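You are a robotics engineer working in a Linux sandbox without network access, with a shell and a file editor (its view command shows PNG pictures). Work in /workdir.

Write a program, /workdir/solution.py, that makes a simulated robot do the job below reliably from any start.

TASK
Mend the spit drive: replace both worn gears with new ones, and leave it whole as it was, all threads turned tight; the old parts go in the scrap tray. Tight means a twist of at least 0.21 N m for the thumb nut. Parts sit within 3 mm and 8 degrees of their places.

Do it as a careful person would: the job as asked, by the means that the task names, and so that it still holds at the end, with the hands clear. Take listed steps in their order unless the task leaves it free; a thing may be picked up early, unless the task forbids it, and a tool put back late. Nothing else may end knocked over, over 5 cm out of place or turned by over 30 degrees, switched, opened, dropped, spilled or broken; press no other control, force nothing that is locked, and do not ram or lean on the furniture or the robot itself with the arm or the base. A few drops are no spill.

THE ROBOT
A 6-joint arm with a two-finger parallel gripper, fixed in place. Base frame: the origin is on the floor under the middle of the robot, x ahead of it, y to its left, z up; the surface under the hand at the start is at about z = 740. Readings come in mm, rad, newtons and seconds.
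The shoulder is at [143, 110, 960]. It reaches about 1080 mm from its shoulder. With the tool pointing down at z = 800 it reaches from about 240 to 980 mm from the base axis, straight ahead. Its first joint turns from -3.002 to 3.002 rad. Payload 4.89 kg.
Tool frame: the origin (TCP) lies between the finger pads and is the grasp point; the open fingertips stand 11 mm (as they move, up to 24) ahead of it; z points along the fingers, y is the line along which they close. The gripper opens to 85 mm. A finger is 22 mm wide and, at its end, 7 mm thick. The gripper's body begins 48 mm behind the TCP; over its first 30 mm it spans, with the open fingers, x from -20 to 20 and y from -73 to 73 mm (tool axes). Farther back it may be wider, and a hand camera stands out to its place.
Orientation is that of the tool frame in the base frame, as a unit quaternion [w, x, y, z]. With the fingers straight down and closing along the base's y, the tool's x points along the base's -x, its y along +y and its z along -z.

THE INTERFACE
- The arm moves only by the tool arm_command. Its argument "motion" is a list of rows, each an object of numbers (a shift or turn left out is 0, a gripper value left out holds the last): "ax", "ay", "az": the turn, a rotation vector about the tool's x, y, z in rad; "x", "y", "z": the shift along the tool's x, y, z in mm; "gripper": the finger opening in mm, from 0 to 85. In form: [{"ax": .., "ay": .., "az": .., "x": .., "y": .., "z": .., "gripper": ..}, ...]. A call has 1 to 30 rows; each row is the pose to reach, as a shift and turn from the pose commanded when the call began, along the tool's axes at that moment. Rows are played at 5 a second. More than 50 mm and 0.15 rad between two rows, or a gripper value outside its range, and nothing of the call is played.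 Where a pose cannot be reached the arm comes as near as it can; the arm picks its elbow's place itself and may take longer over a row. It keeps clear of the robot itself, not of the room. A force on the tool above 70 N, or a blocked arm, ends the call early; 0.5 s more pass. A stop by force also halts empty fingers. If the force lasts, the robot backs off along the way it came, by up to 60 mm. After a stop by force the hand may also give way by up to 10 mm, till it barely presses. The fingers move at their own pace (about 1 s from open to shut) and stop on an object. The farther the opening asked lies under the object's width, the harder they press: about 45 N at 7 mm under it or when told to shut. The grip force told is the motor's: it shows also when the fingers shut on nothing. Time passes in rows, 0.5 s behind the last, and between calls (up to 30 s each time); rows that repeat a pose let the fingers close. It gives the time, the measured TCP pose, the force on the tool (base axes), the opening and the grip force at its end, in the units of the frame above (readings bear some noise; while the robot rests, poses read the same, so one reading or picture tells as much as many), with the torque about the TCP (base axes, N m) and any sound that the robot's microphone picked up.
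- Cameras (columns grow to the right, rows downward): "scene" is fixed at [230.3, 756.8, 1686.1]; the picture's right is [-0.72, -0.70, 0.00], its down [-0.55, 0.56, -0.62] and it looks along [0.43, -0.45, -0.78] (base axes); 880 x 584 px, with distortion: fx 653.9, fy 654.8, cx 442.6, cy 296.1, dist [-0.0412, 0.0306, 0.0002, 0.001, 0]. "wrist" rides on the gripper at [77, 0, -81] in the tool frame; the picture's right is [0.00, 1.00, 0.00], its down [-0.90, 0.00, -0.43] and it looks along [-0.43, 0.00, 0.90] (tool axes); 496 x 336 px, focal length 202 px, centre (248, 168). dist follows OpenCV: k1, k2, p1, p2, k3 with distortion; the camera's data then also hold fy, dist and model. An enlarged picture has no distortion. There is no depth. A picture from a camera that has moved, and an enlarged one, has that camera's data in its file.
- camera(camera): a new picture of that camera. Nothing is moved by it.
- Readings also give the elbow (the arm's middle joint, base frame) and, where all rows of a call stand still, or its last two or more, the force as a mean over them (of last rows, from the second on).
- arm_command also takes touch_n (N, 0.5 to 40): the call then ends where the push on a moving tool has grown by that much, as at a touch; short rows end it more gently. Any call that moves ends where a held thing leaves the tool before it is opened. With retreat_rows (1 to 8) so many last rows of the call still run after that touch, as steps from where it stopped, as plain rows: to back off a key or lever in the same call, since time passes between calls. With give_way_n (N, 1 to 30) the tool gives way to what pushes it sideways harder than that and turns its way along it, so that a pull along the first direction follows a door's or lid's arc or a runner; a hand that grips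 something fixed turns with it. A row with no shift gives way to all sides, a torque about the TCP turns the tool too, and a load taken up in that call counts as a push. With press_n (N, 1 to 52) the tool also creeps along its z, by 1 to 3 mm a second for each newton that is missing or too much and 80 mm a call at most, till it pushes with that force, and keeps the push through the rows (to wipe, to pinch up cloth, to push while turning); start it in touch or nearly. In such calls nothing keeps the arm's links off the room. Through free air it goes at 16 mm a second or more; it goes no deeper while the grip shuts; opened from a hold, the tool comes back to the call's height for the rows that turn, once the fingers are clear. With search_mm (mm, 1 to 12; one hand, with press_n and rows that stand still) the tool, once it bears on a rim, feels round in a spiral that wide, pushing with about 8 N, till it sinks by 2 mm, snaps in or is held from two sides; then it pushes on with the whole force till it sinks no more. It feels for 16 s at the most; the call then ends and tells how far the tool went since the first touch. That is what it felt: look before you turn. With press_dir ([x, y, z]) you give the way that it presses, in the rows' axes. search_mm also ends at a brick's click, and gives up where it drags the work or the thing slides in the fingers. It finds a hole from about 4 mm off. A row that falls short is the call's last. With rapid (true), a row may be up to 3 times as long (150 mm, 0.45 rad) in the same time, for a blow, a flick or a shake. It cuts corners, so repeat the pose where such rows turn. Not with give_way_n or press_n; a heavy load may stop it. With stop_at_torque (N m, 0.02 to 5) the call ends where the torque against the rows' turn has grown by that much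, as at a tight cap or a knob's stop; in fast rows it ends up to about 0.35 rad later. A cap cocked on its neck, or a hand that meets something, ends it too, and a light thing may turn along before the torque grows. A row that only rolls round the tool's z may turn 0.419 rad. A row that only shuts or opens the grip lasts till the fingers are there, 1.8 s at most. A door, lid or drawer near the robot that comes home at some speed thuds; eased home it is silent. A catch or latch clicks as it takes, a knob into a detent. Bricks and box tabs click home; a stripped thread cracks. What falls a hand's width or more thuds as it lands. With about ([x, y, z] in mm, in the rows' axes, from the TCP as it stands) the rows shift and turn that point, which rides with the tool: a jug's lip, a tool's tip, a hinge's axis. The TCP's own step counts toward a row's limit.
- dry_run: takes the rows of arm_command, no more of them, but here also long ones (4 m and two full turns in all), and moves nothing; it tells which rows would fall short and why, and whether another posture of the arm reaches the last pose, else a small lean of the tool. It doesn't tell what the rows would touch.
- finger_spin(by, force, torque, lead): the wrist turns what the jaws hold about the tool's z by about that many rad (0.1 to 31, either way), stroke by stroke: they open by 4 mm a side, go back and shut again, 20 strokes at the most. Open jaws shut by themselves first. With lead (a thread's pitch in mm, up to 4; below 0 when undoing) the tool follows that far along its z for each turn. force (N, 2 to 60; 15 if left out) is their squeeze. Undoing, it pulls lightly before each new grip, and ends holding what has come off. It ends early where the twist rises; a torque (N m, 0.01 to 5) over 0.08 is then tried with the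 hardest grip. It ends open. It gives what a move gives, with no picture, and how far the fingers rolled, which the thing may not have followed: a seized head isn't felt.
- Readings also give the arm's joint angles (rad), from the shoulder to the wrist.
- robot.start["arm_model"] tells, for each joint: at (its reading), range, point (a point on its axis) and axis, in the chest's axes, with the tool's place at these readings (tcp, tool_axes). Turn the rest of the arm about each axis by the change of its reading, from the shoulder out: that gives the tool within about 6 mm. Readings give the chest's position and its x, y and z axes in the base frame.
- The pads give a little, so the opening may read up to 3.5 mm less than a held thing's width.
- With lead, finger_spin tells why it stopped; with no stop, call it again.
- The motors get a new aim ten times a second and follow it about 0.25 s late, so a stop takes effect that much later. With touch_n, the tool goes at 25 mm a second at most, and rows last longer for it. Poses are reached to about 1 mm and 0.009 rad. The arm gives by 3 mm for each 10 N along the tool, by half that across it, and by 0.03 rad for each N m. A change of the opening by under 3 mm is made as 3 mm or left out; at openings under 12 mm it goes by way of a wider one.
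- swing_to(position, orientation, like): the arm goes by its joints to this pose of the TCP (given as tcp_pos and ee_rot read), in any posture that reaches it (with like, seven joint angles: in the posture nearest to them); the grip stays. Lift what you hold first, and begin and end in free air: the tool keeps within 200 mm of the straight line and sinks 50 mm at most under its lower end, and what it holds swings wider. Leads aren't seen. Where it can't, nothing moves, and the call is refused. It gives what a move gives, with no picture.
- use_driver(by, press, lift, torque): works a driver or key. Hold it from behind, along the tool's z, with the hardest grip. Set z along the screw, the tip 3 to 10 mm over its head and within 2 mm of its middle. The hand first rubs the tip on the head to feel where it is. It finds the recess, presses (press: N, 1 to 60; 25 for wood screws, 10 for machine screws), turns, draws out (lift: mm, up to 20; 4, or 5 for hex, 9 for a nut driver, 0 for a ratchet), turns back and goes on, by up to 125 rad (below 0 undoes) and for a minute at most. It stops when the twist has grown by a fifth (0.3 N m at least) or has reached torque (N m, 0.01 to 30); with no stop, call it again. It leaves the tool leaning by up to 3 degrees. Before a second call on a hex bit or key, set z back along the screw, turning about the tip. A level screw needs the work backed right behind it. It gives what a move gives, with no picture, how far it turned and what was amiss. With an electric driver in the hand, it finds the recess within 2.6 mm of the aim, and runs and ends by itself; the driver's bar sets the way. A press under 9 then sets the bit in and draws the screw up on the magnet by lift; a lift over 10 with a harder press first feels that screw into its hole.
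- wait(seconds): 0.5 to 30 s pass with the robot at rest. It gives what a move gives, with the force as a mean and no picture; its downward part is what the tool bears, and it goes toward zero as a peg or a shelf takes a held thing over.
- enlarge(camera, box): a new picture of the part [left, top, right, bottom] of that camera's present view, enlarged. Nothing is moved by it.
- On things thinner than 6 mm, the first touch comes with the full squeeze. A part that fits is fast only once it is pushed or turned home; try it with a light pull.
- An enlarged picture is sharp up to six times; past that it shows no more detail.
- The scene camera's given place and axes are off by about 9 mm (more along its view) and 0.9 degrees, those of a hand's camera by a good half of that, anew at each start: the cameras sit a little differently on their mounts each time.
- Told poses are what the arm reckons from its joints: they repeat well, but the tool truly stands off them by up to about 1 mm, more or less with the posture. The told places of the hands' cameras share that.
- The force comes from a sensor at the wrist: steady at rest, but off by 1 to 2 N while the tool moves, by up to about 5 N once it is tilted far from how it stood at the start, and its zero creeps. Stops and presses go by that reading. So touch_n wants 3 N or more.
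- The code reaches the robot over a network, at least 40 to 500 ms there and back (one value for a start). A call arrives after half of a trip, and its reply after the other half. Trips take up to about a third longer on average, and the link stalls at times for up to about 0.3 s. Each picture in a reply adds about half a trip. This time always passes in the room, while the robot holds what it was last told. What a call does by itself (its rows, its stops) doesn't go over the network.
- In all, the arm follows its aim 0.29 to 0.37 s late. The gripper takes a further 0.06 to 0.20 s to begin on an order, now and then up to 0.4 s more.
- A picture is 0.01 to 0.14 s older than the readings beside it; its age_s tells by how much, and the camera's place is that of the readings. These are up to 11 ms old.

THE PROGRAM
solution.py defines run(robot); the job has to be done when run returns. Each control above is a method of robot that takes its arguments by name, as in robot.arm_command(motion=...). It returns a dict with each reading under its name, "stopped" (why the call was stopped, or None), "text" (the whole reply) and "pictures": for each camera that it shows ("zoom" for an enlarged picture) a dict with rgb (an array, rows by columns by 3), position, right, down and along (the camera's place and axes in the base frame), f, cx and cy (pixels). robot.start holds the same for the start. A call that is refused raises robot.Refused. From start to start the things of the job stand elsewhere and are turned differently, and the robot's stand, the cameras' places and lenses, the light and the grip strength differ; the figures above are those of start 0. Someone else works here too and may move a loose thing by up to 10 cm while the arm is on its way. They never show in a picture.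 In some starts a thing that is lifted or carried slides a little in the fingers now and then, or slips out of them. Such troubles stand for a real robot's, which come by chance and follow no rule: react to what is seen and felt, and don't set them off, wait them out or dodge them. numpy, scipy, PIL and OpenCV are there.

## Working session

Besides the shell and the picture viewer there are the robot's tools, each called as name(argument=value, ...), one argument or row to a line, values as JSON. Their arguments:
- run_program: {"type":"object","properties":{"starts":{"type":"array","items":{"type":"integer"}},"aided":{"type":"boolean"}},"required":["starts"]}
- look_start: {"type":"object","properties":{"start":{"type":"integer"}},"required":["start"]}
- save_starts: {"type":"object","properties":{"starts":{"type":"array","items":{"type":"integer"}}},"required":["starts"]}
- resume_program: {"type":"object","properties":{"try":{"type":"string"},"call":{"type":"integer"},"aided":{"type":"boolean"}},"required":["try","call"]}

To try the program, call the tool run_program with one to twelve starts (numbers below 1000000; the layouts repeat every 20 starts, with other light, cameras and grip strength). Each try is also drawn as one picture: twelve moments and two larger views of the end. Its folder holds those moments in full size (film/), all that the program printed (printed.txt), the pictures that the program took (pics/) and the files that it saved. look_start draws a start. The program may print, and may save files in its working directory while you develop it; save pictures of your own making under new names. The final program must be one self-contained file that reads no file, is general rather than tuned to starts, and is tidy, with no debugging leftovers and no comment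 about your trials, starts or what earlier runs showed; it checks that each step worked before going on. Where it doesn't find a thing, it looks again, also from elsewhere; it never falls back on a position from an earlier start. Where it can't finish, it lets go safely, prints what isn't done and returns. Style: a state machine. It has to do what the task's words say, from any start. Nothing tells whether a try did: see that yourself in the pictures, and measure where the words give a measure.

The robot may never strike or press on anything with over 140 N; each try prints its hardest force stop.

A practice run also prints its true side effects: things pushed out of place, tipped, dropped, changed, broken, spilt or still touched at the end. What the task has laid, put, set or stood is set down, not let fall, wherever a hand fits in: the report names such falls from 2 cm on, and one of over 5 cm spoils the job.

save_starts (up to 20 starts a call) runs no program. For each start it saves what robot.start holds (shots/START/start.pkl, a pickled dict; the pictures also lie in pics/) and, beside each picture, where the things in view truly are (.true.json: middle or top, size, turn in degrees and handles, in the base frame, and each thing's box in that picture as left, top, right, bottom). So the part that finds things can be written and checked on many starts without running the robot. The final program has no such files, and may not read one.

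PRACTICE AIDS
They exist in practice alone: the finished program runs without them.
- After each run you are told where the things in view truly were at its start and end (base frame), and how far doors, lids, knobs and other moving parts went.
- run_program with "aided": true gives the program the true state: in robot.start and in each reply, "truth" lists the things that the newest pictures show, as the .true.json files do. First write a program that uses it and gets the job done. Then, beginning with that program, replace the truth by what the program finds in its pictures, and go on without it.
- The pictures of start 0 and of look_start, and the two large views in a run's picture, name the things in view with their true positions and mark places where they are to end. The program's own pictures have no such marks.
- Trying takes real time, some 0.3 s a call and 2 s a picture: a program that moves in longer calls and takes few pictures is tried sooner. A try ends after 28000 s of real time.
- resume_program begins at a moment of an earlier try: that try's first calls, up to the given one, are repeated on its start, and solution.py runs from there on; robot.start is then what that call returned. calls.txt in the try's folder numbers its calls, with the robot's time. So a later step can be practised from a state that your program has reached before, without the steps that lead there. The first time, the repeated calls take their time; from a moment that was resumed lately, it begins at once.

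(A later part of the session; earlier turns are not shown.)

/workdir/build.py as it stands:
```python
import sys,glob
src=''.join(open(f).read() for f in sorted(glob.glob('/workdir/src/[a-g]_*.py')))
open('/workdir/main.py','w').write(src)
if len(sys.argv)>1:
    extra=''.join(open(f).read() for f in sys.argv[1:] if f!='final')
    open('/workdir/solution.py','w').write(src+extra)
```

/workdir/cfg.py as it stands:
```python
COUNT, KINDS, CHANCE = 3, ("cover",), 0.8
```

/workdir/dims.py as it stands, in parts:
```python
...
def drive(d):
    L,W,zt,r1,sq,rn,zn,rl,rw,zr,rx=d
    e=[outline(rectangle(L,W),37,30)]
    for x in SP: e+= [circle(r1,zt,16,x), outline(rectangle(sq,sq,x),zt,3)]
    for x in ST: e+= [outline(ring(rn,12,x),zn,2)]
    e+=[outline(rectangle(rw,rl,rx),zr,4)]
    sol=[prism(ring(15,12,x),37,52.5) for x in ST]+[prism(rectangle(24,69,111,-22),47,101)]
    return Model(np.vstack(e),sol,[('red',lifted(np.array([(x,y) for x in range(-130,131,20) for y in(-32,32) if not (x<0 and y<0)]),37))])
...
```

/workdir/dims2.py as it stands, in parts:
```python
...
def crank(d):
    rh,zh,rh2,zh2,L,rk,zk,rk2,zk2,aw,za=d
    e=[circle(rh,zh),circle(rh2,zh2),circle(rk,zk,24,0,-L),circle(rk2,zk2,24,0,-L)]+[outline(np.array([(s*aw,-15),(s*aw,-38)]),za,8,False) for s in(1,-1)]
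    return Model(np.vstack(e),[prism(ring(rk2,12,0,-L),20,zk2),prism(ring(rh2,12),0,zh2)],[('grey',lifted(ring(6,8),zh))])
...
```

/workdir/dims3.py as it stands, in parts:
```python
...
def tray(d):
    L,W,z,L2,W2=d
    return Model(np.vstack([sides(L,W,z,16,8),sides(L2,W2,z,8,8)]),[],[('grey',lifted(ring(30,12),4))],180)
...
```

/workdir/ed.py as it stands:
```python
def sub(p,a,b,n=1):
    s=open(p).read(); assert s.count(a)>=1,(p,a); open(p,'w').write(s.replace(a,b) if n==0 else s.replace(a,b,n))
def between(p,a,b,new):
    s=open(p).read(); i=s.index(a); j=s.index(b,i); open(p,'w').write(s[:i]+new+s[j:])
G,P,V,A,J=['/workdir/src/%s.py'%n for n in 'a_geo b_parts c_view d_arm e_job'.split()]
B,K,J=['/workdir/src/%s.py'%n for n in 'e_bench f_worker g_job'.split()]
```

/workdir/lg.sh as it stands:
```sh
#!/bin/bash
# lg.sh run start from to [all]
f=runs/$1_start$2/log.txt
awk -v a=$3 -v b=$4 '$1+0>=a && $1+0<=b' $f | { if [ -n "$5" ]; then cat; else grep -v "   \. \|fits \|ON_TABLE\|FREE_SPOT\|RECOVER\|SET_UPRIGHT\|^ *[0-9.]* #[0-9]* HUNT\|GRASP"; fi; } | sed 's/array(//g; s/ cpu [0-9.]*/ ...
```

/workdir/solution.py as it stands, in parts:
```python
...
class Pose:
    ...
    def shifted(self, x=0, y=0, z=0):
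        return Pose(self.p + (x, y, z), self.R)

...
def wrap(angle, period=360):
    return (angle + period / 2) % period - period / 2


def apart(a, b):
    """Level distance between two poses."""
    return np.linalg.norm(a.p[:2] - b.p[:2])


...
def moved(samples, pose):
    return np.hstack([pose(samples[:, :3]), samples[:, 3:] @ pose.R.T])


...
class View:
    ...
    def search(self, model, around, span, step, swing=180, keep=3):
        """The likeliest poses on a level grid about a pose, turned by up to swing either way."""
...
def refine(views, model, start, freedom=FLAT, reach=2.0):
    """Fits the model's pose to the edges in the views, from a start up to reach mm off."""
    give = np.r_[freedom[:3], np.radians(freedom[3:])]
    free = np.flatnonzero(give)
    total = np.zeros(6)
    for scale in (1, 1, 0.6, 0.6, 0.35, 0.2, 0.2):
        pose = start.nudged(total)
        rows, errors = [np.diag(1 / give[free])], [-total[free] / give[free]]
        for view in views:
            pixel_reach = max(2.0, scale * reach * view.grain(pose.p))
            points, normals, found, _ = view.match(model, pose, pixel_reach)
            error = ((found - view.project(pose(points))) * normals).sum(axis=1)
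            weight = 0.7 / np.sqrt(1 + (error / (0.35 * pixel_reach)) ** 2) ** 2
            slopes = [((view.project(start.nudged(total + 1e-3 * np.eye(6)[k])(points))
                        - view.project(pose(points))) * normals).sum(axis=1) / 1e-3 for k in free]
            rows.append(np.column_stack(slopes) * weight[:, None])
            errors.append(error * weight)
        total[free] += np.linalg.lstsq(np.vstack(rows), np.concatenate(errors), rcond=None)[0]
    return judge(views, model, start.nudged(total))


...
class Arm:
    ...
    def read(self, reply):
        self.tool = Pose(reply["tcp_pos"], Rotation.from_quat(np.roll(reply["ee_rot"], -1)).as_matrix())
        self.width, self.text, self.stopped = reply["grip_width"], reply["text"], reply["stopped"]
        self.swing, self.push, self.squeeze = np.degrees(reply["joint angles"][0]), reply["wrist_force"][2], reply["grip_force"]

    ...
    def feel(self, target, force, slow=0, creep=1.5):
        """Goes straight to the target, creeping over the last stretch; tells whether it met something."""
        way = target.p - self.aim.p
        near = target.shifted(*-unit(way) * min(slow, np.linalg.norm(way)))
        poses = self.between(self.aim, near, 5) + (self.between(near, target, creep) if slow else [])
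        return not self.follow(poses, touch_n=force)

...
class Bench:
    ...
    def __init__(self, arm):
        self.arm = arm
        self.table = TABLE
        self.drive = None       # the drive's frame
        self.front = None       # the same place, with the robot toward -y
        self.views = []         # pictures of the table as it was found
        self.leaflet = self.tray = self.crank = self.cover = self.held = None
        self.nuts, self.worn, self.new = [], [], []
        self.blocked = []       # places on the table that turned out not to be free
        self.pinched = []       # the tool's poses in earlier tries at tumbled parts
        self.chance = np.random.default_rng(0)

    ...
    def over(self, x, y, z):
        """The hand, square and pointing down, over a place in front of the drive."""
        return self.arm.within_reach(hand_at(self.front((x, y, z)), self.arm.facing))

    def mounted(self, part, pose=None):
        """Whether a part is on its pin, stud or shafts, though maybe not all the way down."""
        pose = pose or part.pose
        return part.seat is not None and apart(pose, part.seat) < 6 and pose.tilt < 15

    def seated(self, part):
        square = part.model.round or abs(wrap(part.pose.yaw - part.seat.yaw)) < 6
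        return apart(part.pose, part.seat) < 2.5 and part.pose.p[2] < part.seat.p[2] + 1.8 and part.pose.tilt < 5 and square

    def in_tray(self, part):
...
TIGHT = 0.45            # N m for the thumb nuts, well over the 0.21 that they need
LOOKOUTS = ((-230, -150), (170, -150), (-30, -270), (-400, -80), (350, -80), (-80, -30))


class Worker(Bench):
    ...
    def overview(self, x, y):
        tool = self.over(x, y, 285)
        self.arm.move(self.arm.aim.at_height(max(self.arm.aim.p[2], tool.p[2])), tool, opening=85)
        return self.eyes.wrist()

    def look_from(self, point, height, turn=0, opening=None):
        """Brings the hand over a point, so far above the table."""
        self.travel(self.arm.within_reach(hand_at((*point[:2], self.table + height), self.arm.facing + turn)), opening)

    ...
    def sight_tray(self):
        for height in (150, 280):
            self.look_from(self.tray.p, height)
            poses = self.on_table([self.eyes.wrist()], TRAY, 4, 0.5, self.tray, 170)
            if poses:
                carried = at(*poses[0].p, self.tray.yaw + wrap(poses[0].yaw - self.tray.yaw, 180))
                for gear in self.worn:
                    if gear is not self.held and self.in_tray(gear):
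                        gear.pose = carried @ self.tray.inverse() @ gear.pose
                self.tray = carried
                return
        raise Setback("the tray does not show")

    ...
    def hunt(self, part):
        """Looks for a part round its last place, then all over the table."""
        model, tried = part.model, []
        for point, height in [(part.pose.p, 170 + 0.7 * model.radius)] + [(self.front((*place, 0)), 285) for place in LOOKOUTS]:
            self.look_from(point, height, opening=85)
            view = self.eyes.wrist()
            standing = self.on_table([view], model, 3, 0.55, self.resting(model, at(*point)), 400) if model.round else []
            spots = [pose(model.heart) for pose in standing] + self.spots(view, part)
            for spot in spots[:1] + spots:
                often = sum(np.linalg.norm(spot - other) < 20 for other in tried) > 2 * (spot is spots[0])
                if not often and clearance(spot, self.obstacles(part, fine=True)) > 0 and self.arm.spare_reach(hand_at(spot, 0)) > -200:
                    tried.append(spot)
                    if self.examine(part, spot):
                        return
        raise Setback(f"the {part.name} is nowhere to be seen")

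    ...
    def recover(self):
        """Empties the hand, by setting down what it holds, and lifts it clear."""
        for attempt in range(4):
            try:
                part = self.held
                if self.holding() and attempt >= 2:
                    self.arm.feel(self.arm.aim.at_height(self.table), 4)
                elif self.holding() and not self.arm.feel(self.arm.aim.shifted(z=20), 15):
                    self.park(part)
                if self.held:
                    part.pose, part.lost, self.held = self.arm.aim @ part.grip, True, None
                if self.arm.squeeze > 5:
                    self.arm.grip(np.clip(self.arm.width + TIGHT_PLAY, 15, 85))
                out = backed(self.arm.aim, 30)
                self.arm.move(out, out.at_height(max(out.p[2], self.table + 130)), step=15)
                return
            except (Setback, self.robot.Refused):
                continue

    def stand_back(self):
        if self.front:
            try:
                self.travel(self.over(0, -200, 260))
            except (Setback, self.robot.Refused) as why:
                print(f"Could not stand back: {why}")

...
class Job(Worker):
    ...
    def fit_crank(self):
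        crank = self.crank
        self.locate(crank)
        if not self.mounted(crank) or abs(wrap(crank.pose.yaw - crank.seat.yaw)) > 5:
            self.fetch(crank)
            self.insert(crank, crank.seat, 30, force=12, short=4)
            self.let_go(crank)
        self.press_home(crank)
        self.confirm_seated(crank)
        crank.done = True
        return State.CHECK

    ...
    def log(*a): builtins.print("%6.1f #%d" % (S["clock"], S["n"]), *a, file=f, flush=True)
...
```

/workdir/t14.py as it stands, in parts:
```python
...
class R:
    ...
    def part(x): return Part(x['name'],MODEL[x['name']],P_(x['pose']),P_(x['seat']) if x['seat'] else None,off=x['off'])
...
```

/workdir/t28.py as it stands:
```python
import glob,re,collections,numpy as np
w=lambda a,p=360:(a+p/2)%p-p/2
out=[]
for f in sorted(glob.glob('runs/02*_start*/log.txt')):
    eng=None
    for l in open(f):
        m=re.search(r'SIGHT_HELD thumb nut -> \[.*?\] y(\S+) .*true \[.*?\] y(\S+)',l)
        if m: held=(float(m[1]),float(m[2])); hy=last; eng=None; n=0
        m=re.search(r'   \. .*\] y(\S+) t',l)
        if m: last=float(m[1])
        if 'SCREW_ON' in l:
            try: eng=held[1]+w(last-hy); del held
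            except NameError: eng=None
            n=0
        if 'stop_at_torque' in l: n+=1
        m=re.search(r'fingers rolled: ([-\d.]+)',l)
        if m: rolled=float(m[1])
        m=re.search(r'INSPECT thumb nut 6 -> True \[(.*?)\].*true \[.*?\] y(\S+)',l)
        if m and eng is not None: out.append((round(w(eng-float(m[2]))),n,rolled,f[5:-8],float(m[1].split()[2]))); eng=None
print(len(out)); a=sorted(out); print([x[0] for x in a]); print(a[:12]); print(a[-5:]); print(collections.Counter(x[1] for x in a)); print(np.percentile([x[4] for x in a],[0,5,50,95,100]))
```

```bash
cd /workdir; for f in runs/02*_start*/log.txt; do grep SIGHT_LEAFLET $f | tail -1 | grep -q None && echo $f; done; echo checked; python3 - <<'E'
from ed import *
sub(K,"self.arm.feel(self.arm.aim.shifted(z=20), 15)","self.arm.feel(self.arm.aim.shifted(z=30), 15)")
sub(K,'''        for height in (150, 280):
            self.look_from(self.tray.p, height)
''','''        """Measures the tray's pose afresh; the gears in it have gone along if it was moved."""
        for point, height in [(self.tray.p, 150), (self.tray.p, 280)] + self.lookouts():
            self.look_from(point, height)
''')
sub(K,'''[(part.pose.p, 170 + 0.7 * model.radius)] + [(self.front((*place, 0)), 285) for place in LOOKOUTS]:''','''[(part.pose.p, 170 + 0.7 * model.radius)] + self.lookouts():''')
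sub(K,'''    def look_from(self''','''    def lookouts(self):
        return [(self.front((*place, 0)), OVERVIEW) for place in LOOKOUTS]

    def look_from(self''')
sub(K,"tool = self.over(x, y, 285)","tool = self.over(x, y, OVERVIEW)")
sub(K,'''LOOKOUTS = ((-230, -150), (170, -150), (-30, -270), (-400, -80), (350, -80), (-80, -30))
''','''OVERVIEW = 285          # the height from which the hand surveys the table, at these places in front of the drive:
LOOKOUTS = ((-230, -150), (170, -150), (-30, -270), (-400, -80), (350, -80), (-80, -30))
''')
sub(V,"from a start up to reach mm off","from a guess up to reach mm off")
sub(B,"# the tool's poses in earlier tries at tumbled parts","# the tool's poses in the pinches made so far at tumbled parts")
sub(J,"            except (Setback, self.robot.Refused) as why:\n                print(f\"Setback","            except (Setback, self.robot.Refused, np.linalg.LinAlgError) as why:\n                print(f\"Setback")
E
python3 build.py final; python3 - <<'E'
import ast,re,collections
s=open('/workdir/solution.py').read(); t=ast.parse(s)
defs=[n.name for n in ast.walk(t) if isinstance(n,(ast.FunctionDef,ast.ClassDef))]
defs+=[x.id for n in t.body if isinstance(n,ast.Assign) for tg in n.targets for x in ast.walk(tg) if isinstance(x,ast.Name)]
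defs+=[n.attr for n in ast.walk(t) if isinstance(n,ast.Attribute) and isinstance(n.ctx,ast.Store)]
defs+=[a.asname or a.name for n in t.body if isinstance(n,(ast.Import,ast.ImportFrom)) for a in n.names]
print([d for d in sorted(set(defs)) if len(re.findall(r'\b%s\b'%d,s))<2])
for f in ast.walk(t):
    if isinstance(f,ast.FunctionDef):
        st={n.id for n in ast.walk(f) if isinstance(n,ast.Name) and isinstance(n.ctx,ast.Store)}|{a.arg for a in f.args.args}
        ld={n.id for n in ast.walk(f) if isinstance(n,ast.Name) and isinstance(n.ctx,ast.Load)}
        if st-ld-{'_','self'}: print(f.name,st-ld-{'_','self'})
print(len(s.split('\n')),max(map(len,s.split('\n'))),sum(len(l)>130 for l in s.split('\n')))
E
```

```text
checked
['__call__', '__matmul__', '__post_init__', 'find_drive', 'fit_cover', 'fit_crank', 'fit_gear', 'fit_nut', 'lift_cover', 'measure_drive', 'pull_crank', 'scrap_gear', 'take_stock', 'undo_nut']
1877 148 10
```

```bash
cd /workdir; cp solution.py final_027.py; tail -5 solution.py
```

```text
        return State.DONE if all(gear.done for gear in self.worn) else State.SCRAP_GEAR


def run(robot):
    Job(robot).run()
```

run_program(
  starts=[1000,1001,1002,1003,1004,1005,1006,1007,1008,1009,1010,1011],
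)

```text
start 1000: the program ran to its end; ended at 774 s after 316 calls; force stops 0; side effects: none; picture: runs/027_start1000/film.png
truly, at the start (base frame, mm): spit gear middle [735.0, 405.0, 770.0], turned -90.0 degrees; spit gear middle [735.0, 321.0, 770.0], turned -90.0 degrees; spit gear middle [735.0, 237.0, 770.0], turned -90.0 degrees; idler gear middle [731.0, 739.0, 752.0], turned 133.0 degrees; idler gear middle [639.0, 560.0, 752.0], turned 139.0 degrees; crank gear middle [734.0, 195.0, 773.0], turned -75.0 degrees; drive cover middle [735.0, 300.0, 787.0], turned -90.0 degrees; thumb nut middle [735.0, 454.0, 785.0], turned -90.0 degrees; thumb nut middle [735.0, 146.0, 785.0], turned -90.0 degrees; hand crank middle [711.0, 189.0, 814.0], turned -75.0 degrees; scrap tray top [700.0, -5.0, 744.0], turned -90.0 degrees
truly, at the end (base frame, mm): spit gear middle [735.0, 405.0, 770.0], turned -90.0 degrees; spit gear middle [735.0, 321.0, 770.0], turned -90.0 degrees; spit gear middle [735.0, 237.0, 770.0], turned -90.0 degrees; crank gear middle [735.0, 195.0, 773.0], turned -78.0 degrees; drive cover middle [736.0, 300.0, 787.0], turned -90.0 degrees; thumb nut middle [735.0, 454.0, 785.0], turned -141.0 degrees; thumb nut middle [735.0, 146.0, 785.0], turned -149.0 degrees; hand crank middle [712.0, 189.0, 814.0], turned -75.0 degrees; worn gear middle [701.0, 23.0, 756.0], turned -68.0 degrees; worn gear middle [701.0, -32.0, 756.0], turned -67.0 degrees; scrap tray top [700.0, -5.0, 744.0], turned -90.0 degrees; leaflet middle [908.0, 183.0, 873.0], turned -92.0 degrees; scrap tray middle [700.0, -5.0, 755.0], turned -90.0 degrees
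The spit drive is mended.

start 1001: the program ran to its end; ended at 886 s after 306 calls; force stops 0; side effects: none; picture: runs/027_start1001/film.png
truly, at the start (base frame, mm): spit gear middle [735.0, 355.0, 770.0], turned -90.0 degrees; spit gear middle [735.0, 271.0, 770.0], turned -90.0 degrees; spit gear middle [735.0, 187.0, 770.0], turned -90.0 degrees; idler gear middle [578.0, 437.0, 752.0], turned 6.0 degrees; idler gear middle [876.0, 427.0, 752.0], turned -129.0 degrees; crank gear middle [734.0, 145.0, 773.0], turned -75.0 degrees; drive cover middle [735.0, 250.0, 787.0], turned -90.0 degrees; thumb nut middle [735.0, 404.0, 785.0], turned -90.0 degrees; thumb nut middle [735.0, 96.0, 785.0], turned -90.0 degrees; hand crank middle [711.0, 139.0, 814.0], turned -75.0 degrees; scrap tray top [700.0, -55.0, 744.0], turned -90.0 degrees
truly, at the end (base frame, mm): spit gear middle [735.0, 355.0, 770.0], turned -90.0 degrees; spit gear middle [735.0, 271.0, 770.0], turned -90.0 degrees; spit gear middle [735.0, 187.0, 770.0], turned -89.0 degrees; crank gear middle [735.0, 145.0, 773.0], turned -79.0 degrees; drive cover middle [736.0, 250.0, 787.0], turned -90.0 degrees; thumb nut middle [735.0, 404.0, 785.0], turned -110.0 degrees; thumb nut middle [735.0, 96.0, 785.0], turned -140.0 degrees; hand crank middle [712.0, 139.0, 814.0], turned -76.0 degrees; worn gear middle [698.0, -27.0, 756.0], turned -68.0 degrees; worn gear middle [700.0, -81.0, 756.0], turned -69.0 degrees; scrap tray top [700.0, -55.0, 744.0], turned -90.0 degrees; scrap tray middle [700.0, -55.0, 755.0], turned -90.0 degrees; leaflet middle [926.0, 131.0, 873.0], turned -97.0 degrees
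Setback while trying to pull the crank: the held part slipped out
The spit drive is mended.

start 1002: the program ran to its end; ended at 675 s after 280 calls; force stops 0; side effects: none; picture: runs/027_start1002/film.png
truly, at the start (base frame, mm): spit gear middle [685.0, 405.0, 770.0], turned -90.0 degrees; spit gear middle [685.0, 321.0, 770.0], turned -90.0 degrees; spit gear middle [685.0, 237.0, 770.0], turned -90.0 degrees; idler gear middle [776.0, 354.0, 752.0], turned 48.0 degrees; idler gear middle [597.0, 601.0, 752.0], turned -34.0 degrees; crank gear middle [684.0, 195.0, 773.0], turned -75.0 degrees; drive cover middle [685.0, 300.0, 787.0], turned -90.0 degrees; thumb nut middle [685.0, 454.0, 785.0], turned -90.0 degrees; thumb nut middle [685.0, 146.0, 785.0], turned -90.0 degrees; hand crank middle [661.0, 189.0, 814.0], turned -75.0 degrees; scrap tray top [635.0, 65.0, 744.0], turned 140.0 degrees; scrap tray middle [635.0, 65.0, 755.0], turned 140.0 degrees
truly, at the end (base frame, mm): spit gear middle [685.0, 405.0, 771.0], turned -90.0 degrees; spit gear middle [685.0, 321.0, 770.0], turned -90.0 degrees; spit gear middle [685.0, 237.0, 770.0], turned -90.0 degrees; crank gear middle [685.0, 195.0, 773.0], turned -78.0 degrees; drive cover middle [686.0, 300.0, 787.0], turned -90.0 degrees; thumb nut middle [685.0, 454.0, 785.0], turned -152.0 degrees; thumb nut middle [685.0, 146.0, 785.0], turned -167.0 degrees; hand crank middle [662.0, 189.0, 814.0], turned -75.0 degrees; worn gear middle [615.0, 83.0, 756.0], turned -68.0 degrees; worn gear middle [657.0, 48.0, 756.0], turned -68.0 degrees; scrap tray top [635.0, 65.0, 744.0], turned 140.0 degrees; scrap tray middle [635.0, 65.0, 755.0], turned 140.0 degrees
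The spit drive is mended.

start 1003: the program ran to its end; ended at 727 s after 302 calls; force stops 0; side effects: none; picture: runs/027_start1003/film.png
truly, at the start (base frame, mm): spit gear middle [635.0, 605.0, 770.0], turned -90.0 degrees; spit gear middle [635.0, 521.0, 770.0], turned -90.0 degrees; spit gear middle [635.0, 437.0, 770.0], turned -90.0 degrees; idler gear middle [656.0, 742.0, 752.0], turned -132.0 degrees; idler gear middle [464.0, 554.0, 752.0], turned -135.0 degrees; crank gear middle [634.0, 395.0, 773.0], turned -75.0 degrees; drive cover middle [635.0, 500.0, 787.0], turned -90.0 degrees; thumb nut middle [635.0, 654.0, 785.0], turned -90.0 degrees; thumb nut middle [635.0, 346.0, 785.0], turned -90.0 degrees; hand crank middle [611.0, 389.0, 814.0], turned -75.0 degrees; scrap tray top [584.0, 269.0, 744.0], turned -20.0 degrees; scrap tray middle [584.0, 269.0, 755.0], turned -20.0 degrees
truly, at the end (base frame, mm): spit gear middle [635.0, 605.0, 770.0], turned -90.0 degrees; spit gear middle [635.0, 521.0, 770.0], turned -90.0 degrees; spit gear middle [635.0, 437.0, 770.0], turned -90.0 degrees; crank gear middle [635.0, 395.0, 773.0], turned -78.0 degrees; drive cover middle [636.0, 500.0, 787.0], turned -90.0 degrees; thumb nut middle [635.0, 654.0, 785.0], turned -157.0 degrees; thumb nut middle [635.0, 346.0, 785.0], turned -148.0 degrees; hand crank middle [612.0, 389.0, 814.0], turned -75.0 degrees; worn gear middle [556.0, 279.0, 756.0], turned -67.0 degrees; worn gear middle [610.0, 260.0, 756.0], turned -68.0 degrees; scrap tray top [584.0, 269.0, 744.0], turned -20.0 degrees; scrap tray middle [584.0, 269.0, 755.0], turned -20.0 degrees
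The spit drive is mended.

start 1004: the program ran to its end; ended at 698 s after 292 calls; force stops 0; side effects: none; picture: runs/027_start1004/film.png
truly, at the start (base frame, mm): spit gear middle [635.0, 605.0, 770.0], turned -90.0 degrees; spit gear middle [635.0, 521.0, 770.0], turned -90.0 degrees; spit gear middle [635.0, 437.0, 770.0], turned -90.0 degrees; idler gear middle [714.0, 647.0, 752.0], turned -125.0 degrees; idler gear middle [467.0, 602.0, 752.0], turned -171.0 degrees; crank gear middle [634.0, 395.0, 773.0], turned -75.0 degrees; drive cover middle [635.0, 500.0, 787.0], turned -90.0 degrees; thumb nut middle [635.0, 654.0, 785.0], turned -90.0 degrees; thumb nut middle [635.0, 346.0, 785.0], turned -90.0 degrees; hand crank middle [611.0, 389.0, 814.0], turned -75.0 degrees; scrap tray top [600.0, 195.0, 744.0], turned -90.0 degrees; scrap tray middle [600.0, 195.0, 755.0], turned -90.0 degrees
truly, at the end (base frame, mm): spit gear middle [635.0, 605.0, 770.0], turned -90.0 degrees; spit gear middle [635.0, 521.0, 771.0], turned -90.0 degrees; spit gear middle [635.0, 437.0, 770.0], turned -90.0 degrees; crank gear middle [635.0, 395.0, 773.0], turned -78.0 degrees; drive cover middle [636.0, 500.0, 787.0], turned -90.0 degrees; thumb nut middle [635.0, 654.0, 785.0], turned -146.0 degrees; thumb nut middle [635.0, 346.0, 785.0], turned -150.0 degrees; hand crank middle [612.0, 389.0, 814.0], turned -76.0 degrees; worn gear middle [600.0, 222.0, 756.0], turned -67.0 degrees; worn gear middle [600.0, 166.0, 756.0], turned -68.0 degrees; scrap tray top [600.0, 195.0, 744.0], turned -90.0 degrees; scrap tray middle [600.0, 195.0, 755.0], turned -90.0 degrees
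The spit drive is mended.

start 1005: the program ran to its end; ended at 773 s after 281 calls; force stops 0; side effects: none; picture: runs/027_start1005/film.png
truly, at the start (base frame, mm): spit gear middle [685.0, 355.0, 770.0], turned -90.0 degrees; spit gear middle [685.0, 271.0, 770.0], turned -90.0 degrees; spit gear middle [685.0, 187.0, 770.0], turned -90.0 degrees; idler gear middle [740.0, 449.0, 752.0], turned 102.0 degrees; idler gear middle [762.0, 298.0, 752.0], turned -170.0 degrees; crank gear middle [684.0, 145.0, 773.0], turned -75.0 degrees; drive cover middle [685.0, 250.0, 787.0], turned -90.0 degrees; thumb nut middle [685.0, 404.0, 785.0], turned -90.0 degrees; thumb nut middle [685.0, 96.0, 785.0], turned -90.0 degrees; hand crank middle [661.0, 139.0, 814.0], turned -75.0 degrees; scrap tray top [650.0, -55.0, 744.0], turned -90.0 degrees; scrap tray middle [650.0, -55.0, 755.0], turned -90.0 degrees
truly, at the end (base frame, mm): spit gear middle [685.0, 355.0, 770.0], turned -90.0 degrees; spit gear middle [685.0, 271.0, 770.0], turned -90.0 degrees; spit gear middle [685.0, 187.0, 770.0], turned -89.0 degrees; crank gear middle [685.0, 145.0, 773.0], turned -79.0 degrees; drive cover middle [686.0, 250.0, 787.0], turned -90.0 degrees; thumb nut middle [685.0, 404.0, 785.0], turned -110.0 degrees; thumb nut middle [685.0, 96.0, 785.0], turned -140.0 degrees; hand crank middle [663.0, 139.0, 814.0], turned -75.0 degrees; worn gear middle [651.0, -28.0, 756.0], turned -67.0 degrees; worn gear middle [650.0, -82.0, 756.0], turned -68.0 degrees; scrap tray top [650.0, -55.0, 744.0], turned -90.0 degrees; scrap tray middle [650.0, -55.0, 755.0], turned -90.0 degrees
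The spit drive is mended.

start 1006: the program ran to its end; ended at 724 s after 280 calls; force stops 0; side effects: none; picture: runs/027_start1006/film.png
truly, at the start (base frame, mm): spit gear middle [877.0, -163.0, 770.0], turned -135.0 degrees; spit gear middle [817.0, -222.0, 770.0], turned -135.0 degrees; spit gear middle [758.0, -281.0, 770.0], turned -135.0 degrees; idler gear middle [804.0, -51.0, 752.0], turned 32.0 degrees; idler gear middle [913.0, 40.0, 752.0], turned -109.0 degrees; crank gear middle [728.0, -311.0, 773.0], turned -120.0 degrees; drive cover middle [803.0, -237.0, 787.0], turned -135.0 degrees; thumb nut middle [911.0, -128.0, 785.0], turned -135.0 degrees; thumb nut middle [694.0, -346.0, 785.0], turned -135.0 degrees; hand crank middle [707.0, -299.0, 814.0], turned -120.0 degrees; scrap tray top [562.0, -428.0, 744.0], turned -135.0 degrees
truly, at the end (base frame, mm): spit gear middle [877.0, -163.0, 770.0], turned -135.0 degrees; spit gear middle [817.0, -222.0, 770.0], turned -135.0 degrees; spit gear middle [758.0, -282.0, 770.0], turned -134.0 degrees; drive cover middle [803.0, -238.0, 787.0], turned -135.0 degrees; thumb nut middle [911.0, -128.0, 785.0], turned 174.0 degrees; thumb nut middle [694.0, -346.0, 785.0], turned -168.0 degrees; hand crank middle [707.0, -300.0, 814.0], turned -119.0 degrees; worn gear middle [582.0, -410.0, 756.0], turned -112.0 degrees; worn gear middle [543.0, -449.0, 756.0], turned -112.0 degrees; scrap tray top [562.0, -428.0, 744.0], turned -135.0 degrees; scrap tray middle [562.0, -428.0, 755.0], turned -135.0 degrees; leaflet middle [1014.0, -283.0, 873.0], turned -128.0 degrees
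The spit drive is mended.

start 1007: the program ran to its end; ended at 742 s after 309 calls; force stops 0; side effects: none; picture: runs/027_start1007/film.png
truly, at the start (base frame, mm): spit gear middle [685.0, 505.0, 770.0], turned -90.0 degrees; spit gear middle [685.0, 421.0, 770.0], turned -90.0 degrees; spit gear middle [685.0, 337.0, 770.0], turned -90.0 degrees; idler gear middle [550.0, 610.0, 752.0], turned 26.0 degrees; idler gear middle [727.0, 669.0, 752.0], turned -80.0 degrees; crank gear middle [684.0, 295.0, 773.0], turned -75.0 degrees; drive cover middle [685.0, 400.0, 787.0], turned -90.0 degrees; thumb nut middle [685.0, 554.0, 785.0], turned -90.0 degrees; thumb nut middle [685.0, 246.0, 785.0], turned -90.0 degrees; hand crank middle [661.0, 289.0, 814.0], turned -75.0 degrees; scrap tray top [650.0, 95.0, 744.0], turned -90.0 degrees; scrap tray middle [650.0, 95.0, 755.0], turned -90.0 degrees
truly, at the end (base frame, mm): spit gear middle [685.0, 505.0, 770.0], turned -90.0 degrees; spit gear middle [685.0, 421.0, 770.0], turned -90.0 degrees; spit gear middle [685.0, 337.0, 770.0], turned -90.0 degrees; crank gear middle [685.0, 295.0, 773.0], turned -77.0 degrees; drive cover middle [686.0, 401.0, 787.0], turned -90.0 degrees; thumb nut middle [685.0, 554.0, 785.0], turned -154.0 degrees; thumb nut middle [685.0, 246.0, 785.0], turned -143.0 degrees; hand crank middle [662.0, 290.0, 814.0], turned -76.0 degrees; worn gear middle [651.0, 122.0, 756.0], turned -67.0 degrees; worn gear middle [651.0, 66.0, 756.0], turned -68.0 degrees; scrap tray top [650.0, 95.0, 744.0], turned -90.0 degrees; scrap tray middle [650.0, 95.0, 755.0], turned -90.0 degrees
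Setback while trying to lift the cover: the held part slipped out
The spit drive is mended.

start 1008: the program ran to its end; ended at 700 s after 282 calls; force stops 0; side effects: none; picture: runs/027_start1008/film.png
truly, at the start (base frame, mm): spit gear middle [685.0, 305.0, 770.0], turned -90.0 degrees; spit gear middle [685.0, 221.0, 770.0], turned -90.0 degrees; spit gear middle [685.0, 137.0, 770.0], turned -90.0 degrees; idler gear middle [678.0, 472.0, 752.0], turned -128.0 degrees; idler gear middle [529.0, 456.0, 752.0], turned -25.0 degrees; crank gear middle [684.0, 95.0, 773.0], turned -75.0 degrees; drive cover middle [685.0, 200.0, 787.0], turned -90.0 degrees; thumb nut middle [685.0, 354.0, 785.0], turned -90.0 degrees; thumb nut middle [685.0, 46.0, 785.0], turned -90.0 degrees; hand crank middle [661.0, 89.0, 814.0], turned -75.0 degrees; scrap tray top [650.0, -105.0, 744.0], turned -90.0 degrees
truly, at the end (base frame, mm): spit gear middle [685.0, 305.0, 770.0], turned -90.0 degrees; spit gear middle [685.0, 221.0, 770.0], turned -90.0 degrees; spit gear middle [685.0, 137.0, 770.0], turned -90.0 degrees; crank gear middle [685.0, 95.0, 773.0], turned -75.0 degrees; drive cover middle [685.0, 201.0, 787.0], turned -90.0 degrees; thumb nut middle [685.0, 354.0, 785.0], turned -148.0 degrees; thumb nut middle [685.0, 46.0, 785.0], turned -137.0 degrees; hand crank middle [662.0, 89.0, 814.0], turned -74.0 degrees; worn gear middle [651.0, -78.0, 756.0], turned -68.0 degrees; worn gear middle [650.0, -132.0, 756.0], turned -68.0 degrees; scrap tray top [650.0, -105.0, 744.0], turned -90.0 degrees; scrap tray middle [650.0, -105.0, 755.0], turned -90.0 degrees
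The spit drive is mended.

start 1009: the program ran to its end; ended at 734 s after 283 calls; force stops 0; side effects: none; picture: runs/027_start1009/film.png
truly, at the start (base frame, mm): spit gear middle [685.0, 455.0, 770.0], turned -90.0 degrees; spit gear middle [685.0, 371.0, 770.0], turned -90.0 degrees; spit gear middle [685.0, 287.0, 770.0], turned -90.0 degrees; idler gear middle [606.0, 564.0, 752.0], turned -27.0 degrees; idler gear middle [432.0, 356.0, 752.0], turned 3.0 degrees; crank gear middle [684.0, 245.0, 773.0], turned -75.0 degrees; drive cover middle [685.0, 350.0, 787.0], turned -90.0 degrees; thumb nut middle [685.0, 504.0, 785.0], turned -90.0 degrees; thumb nut middle [685.0, 196.0, 785.0], turned -90.0 degrees; hand crank middle [661.0, 239.0, 814.0], turned -75.0 degrees; scrap tray top [650.0, 45.0, 744.0], turned -90.0 degrees; scrap tray middle [650.0, 45.0, 755.0], turned -90.0 degrees
truly, at the end (base frame, mm): spit gear middle [685.0, 455.0, 770.0], turned -90.0 degrees; spit gear middle [685.0, 371.0, 770.0], turned -90.0 degrees; spit gear middle [685.0, 287.0, 770.0], turned -90.0 degrees; drive cover middle [686.0, 350.0, 787.0], turned -90.0 degrees; thumb nut middle [685.0, 504.0, 785.0], turned -151.0 degrees; thumb nut middle [685.0, 196.0, 785.0], turned -148.0 degrees; hand crank middle [662.0, 241.0, 814.0], turned -79.0 degrees; worn gear middle [650.0, 72.0, 756.0], turned -68.0 degrees; worn gear middle [648.0, 18.0, 756.0], turned -67.0 degrees; scrap tray top [650.0, 45.0, 744.0], turned -90.0 degrees; scrap tray middle [650.0, 45.0, 755.0], turned -90.0 degrees
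The spit drive is mended.

start 1010: the program ran to its end; ended at 682 s after 279 calls; force stops 0; side effects: none; picture: runs/027_start1010/film.png
truly, at the start (base frame, mm): spit gear middle [685.0, 455.0, 770.0], turned -90.0 degrees; spit gear middle [685.0, 371.0, 770.0], turned -90.0 degrees; spit gear middle [685.0, 287.0, 770.0], turned -90.0 degrees; idler gear middle [554.0, 465.0, 752.0], turned 109.0 degrees; idler gear middle [613.0, 607.0, 752.0], turned 157.0 degrees; crank gear middle [684.0, 245.0, 773.0], turned -75.0 degrees; drive cover middle [685.0, 350.0, 787.0], turned -90.0 degrees; thumb nut middle [685.0, 504.0, 785.0], turned -90.0 degrees; thumb nut middle [685.0, 196.0, 785.0], turned -90.0 degrees; hand crank middle [661.0, 239.0, 814.0], turned -75.0 degrees; scrap tray top [650.0, 45.0, 744.0], turned -90.0 degrees; scrap tray middle [650.0, 45.0, 755.0], turned -90.0 degrees
truly, at the end (base frame, mm): spit gear middle [685.0, 455.0, 770.0], turned -90.0 degrees; spit gear middle [685.0, 371.0, 770.0], turned -90.0 degrees; spit gear middle [685.0, 287.0, 770.0], turned -90.0 degrees; crank gear middle [685.0, 245.0, 773.0], turned -78.0 degrees; drive cover middle [686.0, 350.0, 787.0], turned -90.0 degrees; thumb nut middle [685.0, 504.0, 785.0], turned -152.0 degrees; thumb nut middle [685.0, 196.0, 785.0], turned -140.0 degrees; hand crank middle [662.0, 240.0, 814.0], turned -78.0 degrees; worn gear middle [650.0, 72.0, 756.0], turned -67.0 degrees; worn gear middle [650.0, 17.0, 756.0], turned -68.0 degrees; scrap tray top [650.0, 45.0, 744.0], turned -90.0 degrees; scrap tray middle [650.0, 45.0, 755.0], turned -90.0 degrees
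The spit drive is mended.

start 1011: the program ran to its end; ended at 731 s after 280 calls; force stops 0; side effects: none; picture: runs/027_start1011/film.png
truly, at the start (base frame, mm): spit gear middle [635.0, 405.0, 770.0], turned -90.0 degrees; spit gear middle [635.0, 321.0, 770.0], turned -90.0 degrees; spit gear middle [635.0, 237.0, 770.0], turned -90.0 degrees; idler gear middle [506.0, 199.0, 752.0], turned 72.0 degrees; idler gear middle [623.0, 579.0, 752.0], turned -57.0 degrees; crank gear middle [634.0, 195.0, 773.0], turned -75.0 degrees; drive cover middle [635.0, 300.0, 787.0], turned -90.0 degrees; thumb nut middle [635.0, 454.0, 785.0], turned -90.0 degrees; thumb nut middle [635.0, 146.0, 785.0], turned -90.0 degrees; hand crank middle [611.0, 189.0, 814.0], turned -75.0 degrees; scrap tray top [589.0, 66.0, 744.0], turned 155.0 degrees; scrap tray middle [589.0, 66.0, 755.0], turned 155.0 degrees
truly, at the end (base frame, mm): spit gear middle [635.0, 405.0, 770.0], turned -90.0 degrees; spit gear middle [635.0, 321.0, 770.0], turned -90.0 degrees; spit gear middle [635.0, 237.0, 770.0], turned -89.0 degrees; crank gear middle [635.0, 195.0, 773.0], turned -78.0 degrees; drive cover middle [636.0, 300.0, 787.0], turned -90.0 degrees; thumb nut middle [635.0, 454.0, 785.0], turned -145.0 degrees; thumb nut middle [635.0, 146.0, 785.0], turned -166.0 degrees; hand crank middle [612.0, 190.0, 814.0], turned -77.0 degrees; worn gear middle [565.0, 78.0, 756.0], turned -68.0 degrees; worn gear middle [613.0, 56.0, 756.0], turned -68.0 degrees; scrap tray top [589.0, 66.0, 744.0], turned 155.0 degrees; scrap tray middle [589.0, 66.0, 755.0], turned 155.0 degrees; leaflet middle [855.0, 275.0, 873.0], turned -102.0 degrees
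The spit drive is mended.
```

```bash
cd /workdir; cmp solution.py final_027.py && echo same; cat > t29.py <<'E'
import glob,re,numpy as np
w=lambda a,p=360:(a+p/2)%p-p/2
R=[];C=[];N=[]
for f in sorted(glob.glob('runs/02*_start*/log.txt')):
    L=open(f).read().split('\n')
    if not any('is mended' in l for l in L): continue
    def rows(name):
        ms=[re.search(r'INSPECT %s.*? -> True \[(.*?)\] y(\S+) t(\S+) \| true \[(.*?)\] y(\S+) t\S+ tilt (\d+)'%name,l) for l in L]
        return [(np.array(m[1].split(),float),float(m[2]),np.array(m[4].split(),float),float(m[5]),int(m[6]),m[0]) for m in ms if m]
    c=rows('crank')
    if c: a,b=c[0],c[-1]; R.append((round(float(np.linalg.norm(b[2]-a[2])),1),round(b[3]-a[3],1),round(a[1]-a[3],1),round(b[1]-b[3],1),(b[2]-a[2]).round(1).tolist(),f[5:-8]))
    c=rows('cover')
    if c: C.append(np.linalg.norm(c[-1][2]-c[0][2]))
    N+=[w(x[3]-15,30) for x in rows('new gear') if 'gear 6' in x[5]]
R.sort(reverse=True); print(len(R)); [print(r) for r in R[:10]]
print('crank yaw err',np.percentile([r[1] for r in R],[0,5,50,95,100]),'first meas err',np.percentile([r[2] for r in R],[0,5,50,95,100]),'last meas err',np.percentile([r[3] for r in R],[0,5,50,95,100]))
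print('cover',np.percentile(C,[50,95,100]),'gear phase',len(N),np.percentile(N,[0,5,50,95,100]))
E
python3 t29.py
```

```text
same
44
(305.6, -2.0, -1.3, 0.2, [-123.7, -273.2, -59.0], '020_start16')
(263.3, 2.0, -0.1, 0.7, [-102.5, -235.2, -59.0], '020_start15')
(167.9, 0.0, -0.7, -0.1, [-126.0, -94.0, -59.0], '020_start19')
(167.3, 15.0, 0.1, 0.4, [74.0, -138.0, -59.0], '020_start18')
(2.4, 2.0, -0.1, 0.7, [2.0, 1.0, -1.0], '024_start60')
(2.2, 3.0, 0.3, -0.2, [1.0, 2.0, 0.0], '021_start8')
(2.2, 3.0, -0.1, -0.6, [2.0, 0.0, -1.0], '022_start24')
(2.2, 3.0, -0.3, 0.0, [2.0, 1.0, 0.0], '024_start77')
(2.2, 2.0, 0.0, 0.2, [1.0, 2.0, 0.0], '024_start72')
(2.2, 2.0, -1.4, 0.1, [2.0, 0.0, -1.0], '025_start80')
crank yaw err [-4. -2.  0.  3. 15.] first meas err [-2.    -1.87  -0.3    0.285  0.4  ] last meas err [-2.    -1.085  0.15   0.7    0.9  ]
cover [1.         1.         1.41421356] gear phase 80 [-3.9   -1.045  0.     4.1    5.1  ]
```

View /workdir/runs/027_start1009/film.png

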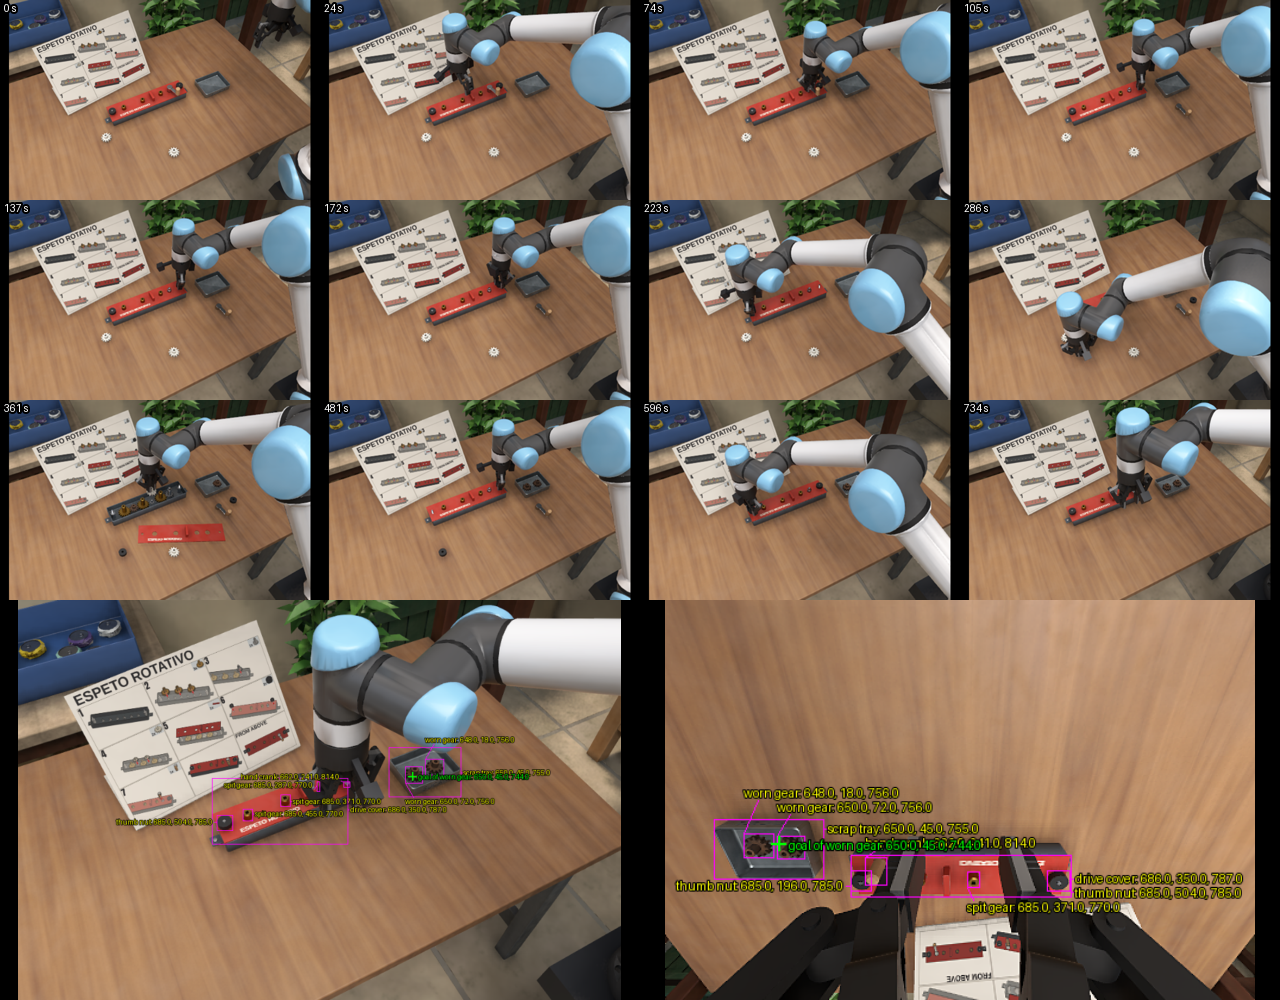

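```bash
cd /workdir; cat > t30.py <<'E'
import glob,re,numpy as np
for f in sorted(glob.glob('runs/02[1-6]_start*/log.txt')):
    s=open(f).read()
    if 'is mended' not in s: continue
    pat=r'%s -> (?:True )?\[(.*?)\] y(\S+) t(\S+) .*?\| true \[(.*?)\] y(\S+) t\S+ tilt (\d+)'
    a=re.findall(pat%'INSPECT crank',s)[0]; h=re.findall(pat%'SIGHT_HELD crank',s)[-1]; z=re.findall(pat%'INSPECT crank 6',s)[-1]
    seat=float(re.findall(r'INSERT crank \[.*?\] y(\S+)',s)[-1])
    e1=seat-float(a[4]); e2=float(h[4])-float(h[1]); tot=float(z[4])-float(a[4])
    if abs(tot)>=1.9 or abs(e1)>1: print(f[5:-8],'seat err %.1f held err %.1f rest %.1f total %.1f'%(e1,e2,tot-e1-e2,tot),'seen at end %.1f'%(float(z[1])-seat),'first',a[0],a[2],'end tilt',z[2],z[5])
E
python3 t30.py; W=170 ./lg.sh 024 77 0 2000 all | sed -n '/INSERT crank/,$p' | head -18
```

```text
021_start8 seat err 0.3 held err -0.1 rest 2.8 total 3.0 seen at end 2.5 first 105.1  -0.8  48.5 2.7 end tilt 0.9 1
022_start24 seat err -0.1 held err 2.0 rest 1.1 total 3.0 seen at end 2.5 first 105.2  -1.7  48.6 1.9 end tilt 2.9 3
022_start27 seat err -0.7 held err -0.2 rest -1.1 total -2.0 seen at end -1.4 first 105.6  -1.7  48.3 2.1 end tilt 1.1 1
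023_start41 seat err -0.3 held err -0.1 rest -1.6 total -2.0 seen at end -1.5 first 105.5  -1.4  48.6 1.9 end tilt 2.3 2
023_start45 seat err 0.1 held err 2.3 rest -0.4 total 2.0 seen at end 2.4 first 105.1  -0.9  49.3 2.9 end tilt 1.1 1
024_start60 seat err -0.1 held err 1.2 rest 0.9 total 2.0 seen at end 2.8 first 105.4  -1.5  48.6 1.9 end tilt 2.1 2
024_start66 seat err 0.2 held err 1.4 rest 1.4 total 3.0 seen at end 3.5 first 104.8  -1.5  48.4 1.7 end tilt 1.3 1
024_start71 seat err -2.0 held err 1.0 rest 0.0 total -1.0 seen at end 1.6 first 105.2  -1.3  48.8 2.8 end tilt 0.7 1
024_start72 seat err 0.0 held err 2.1 rest -0.1 total 2.0 seen at end 2.2 first 105.4  -2.   48.3 1.8 end tilt 1.7 1
024_start77 seat err -0.3 held err 2.0 rest 1.3 total 3.0 seen at end 3.3 first 105.2  -2.1  48.4 1.7 end tilt 1.6 2
025_start80 seat err -1.4 held err 1.2 rest 2.2 total 2.0 seen at end 3.5 first 105.4  -1.7  48.2 2.3 end tilt 1.9 2
025_start85 seat err -1.7 held err -1.3 rest -1.0 total -4.0 seen at end -1.9 first 105.2  -1.6  48.4 2.6 end tilt 3.0 3
025_start86 seat err -1.3 held err 0.2 rest -0.9 total -2.0 seen at end -0.2 first 105.3  -1.4  49.1 2.7 end tilt 1.7 2
025_start87 seat err -1.9 held err 0.2 rest 1.7 total 0.0 seen at end 0.8 first 105.2  -1.6  48.5 2.7 end tilt 2.5 3
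025_start93 seat err -1.6 held err -0.9 rest 0.5 total -2.0 seen at end 0.2 first 105.6  -1.6  48.6 2.5 end tilt 2.7 2
026_start108 seat err -1.7 held err 0.4 rest 1.3 total 0.0 seen at end 1.5 first 105.3  -1.8  48.9 2.5 end tilt 1.1 1
026_start109 seat err -1.6 held err -0.1 rest 0.7 total -1.0 seen at end 1.5 first 105.6  -1.6  48.1 2.3 end tilt 1.0 1
026_start110 seat err -1.9 held err 1.7 rest 0.2 total 0.0 seen at end 0.9 first 105.6  -1.5  48.5 2.7 end tilt 1.5 1
026_start112 seat err -1.7 held err 1.3 rest 0.4 total 0.0 seen at end 2.3 first 105.8  -1.5  48.6 2.5 end tilt 2.3 2
 987.1 #428 INSERT crank [105. 0. 48.] y14.8 t0.0 30
 989.2 #429 . arm_co 7 [104.8 -0.6 113.2] y104.8 t0.2 F [-0.3, 0.3, -0.6] Mz 0.01 w 24.0 
 989.2 #430 fits [(0.7, 0.58), (0.69, 0.56)]
 989.2 #430 SIGHT_HELD crank -> [104.6 -0.2 85.5] y15.1 t0.8 rel [-0.4 0. 27.7] | true [110.2 -21.6 86.4] y17.1 t0.0 tilt 2
 991.6 #431 . arm_co 5 [105.3 -0.1 94.1] y104.3 t0.5 F [0.1, 0.4, -0.7] Mz 0.03 w 24.0 
 994.5 #432 . arm_co 11 {'touch_n': 12} [104.8 0.2 76.6] y104.3 t0.9 F [-0.5, 1.0, 4.4] Mz 0.03 w 24.0 
 996.2 #433 . arm_co 1 [104.7 0.2 76.8] y104.3 t1.0 F [0.2, 0.1, -0.1] Mz 0.02 w 38.0 
 997.9 #434 . arm_co 5 [104.4 0.3 119.6] y104.3 t0.9 F [0.3, 0.4, 0.0] Mz 0.0 w 38.0 
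 997.9 #434 PRESS_HOME crank
 999.0 #435 . arm_co 2 [104.5 0.3 120.3] y104.9 t0.2 F [0.4, 0.7, -0.1] Mz 0.01 w 38.0 
1000.5 #436 . arm_co 1 [104.4 0.3 120.3] y104.9 t0.1 F [0.3, 0.6, 0.2] Mz 0.01 w 0.0 
1001.8 #437 . arm_co 3 [105. 0.3 100.7] y104.9 t0.1 F [0.4, 0.4, -0.3] Mz 0.03 w 0.0 
1004.7 #438 . arm_co 11 [105.1 1.5 91.6] y104.9 t0.4 F [0.8, 1.4, 15.2] Mz 0.02 w 0.0 
1006.0 #439 . arm_co 3 [104.6 1.9 90.6] y104.9 t0.5 F [1.7, 1.3, 21.9] Mz 0.03 w 0.0 ['heard: snap']
1007.9 #440 . arm_co 6 [105.3 0.1 126.2] y104.9 t0.1 F [0.1, 0.4, -0.5] Mz 0.01 w 0.0 
1009.6 #441 . arm_co 1 [105.3 0.1 126.2] y104.9 t0.1 F [0.3, 0.6, -0.6] Mz 0.0 w 38.0 
1009.6 #442 fits [(0.66, 0.65), (0.44, 0.62)]
1009.6 #442 INSPECT crank 6 -> True [105. -1.4 48.8] y18.1 t1.6 | true [112.2 -22.6 48.4] y18.1 t0.0 tilt 2
```

```bash
cd /workdir; python3 - <<'E'
from ed import *
sub(B,'''    def seated(self, part):
        square = part.model.round or abs(wrap(part.pose.yaw - part.seat.yaw)) < 6
        return apart(part.pose, part.seat) < 2.5 and part.pose.p[2] < part.seat.p[2] + 1.8 and part.pose.tilt < 5 and square
''','''    def square(self, part):
        """Whether a part points the way that it does in the drive."""
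        return part.model.round or abs(wrap(part.pose.yaw - part.seat.yaw)) < 4

    def seated(self, part):
        down = part.pose.p[2] < part.seat.p[2] + 1.8 and part.pose.tilt < 5
        return down and apart(part.pose, part.seat) < 2.5 and self.square(part)
''')
sub(J,"if not self.mounted(crank) or abs(wrap(crank.pose.yaw - crank.seat.yaw)) > 5:","if not (self.mounted(crank) and self.square(crank)):")
E
echo 'COUNT, KINDS, CHANCE = 3, ("worn gear", "new gear"), 0.65' > cfg.py; python3 build.py hook.py cfg.py exp5.py; python3 -c "import ast;ast.parse(open('solution.py').read())"
```

```text
(no output)
```

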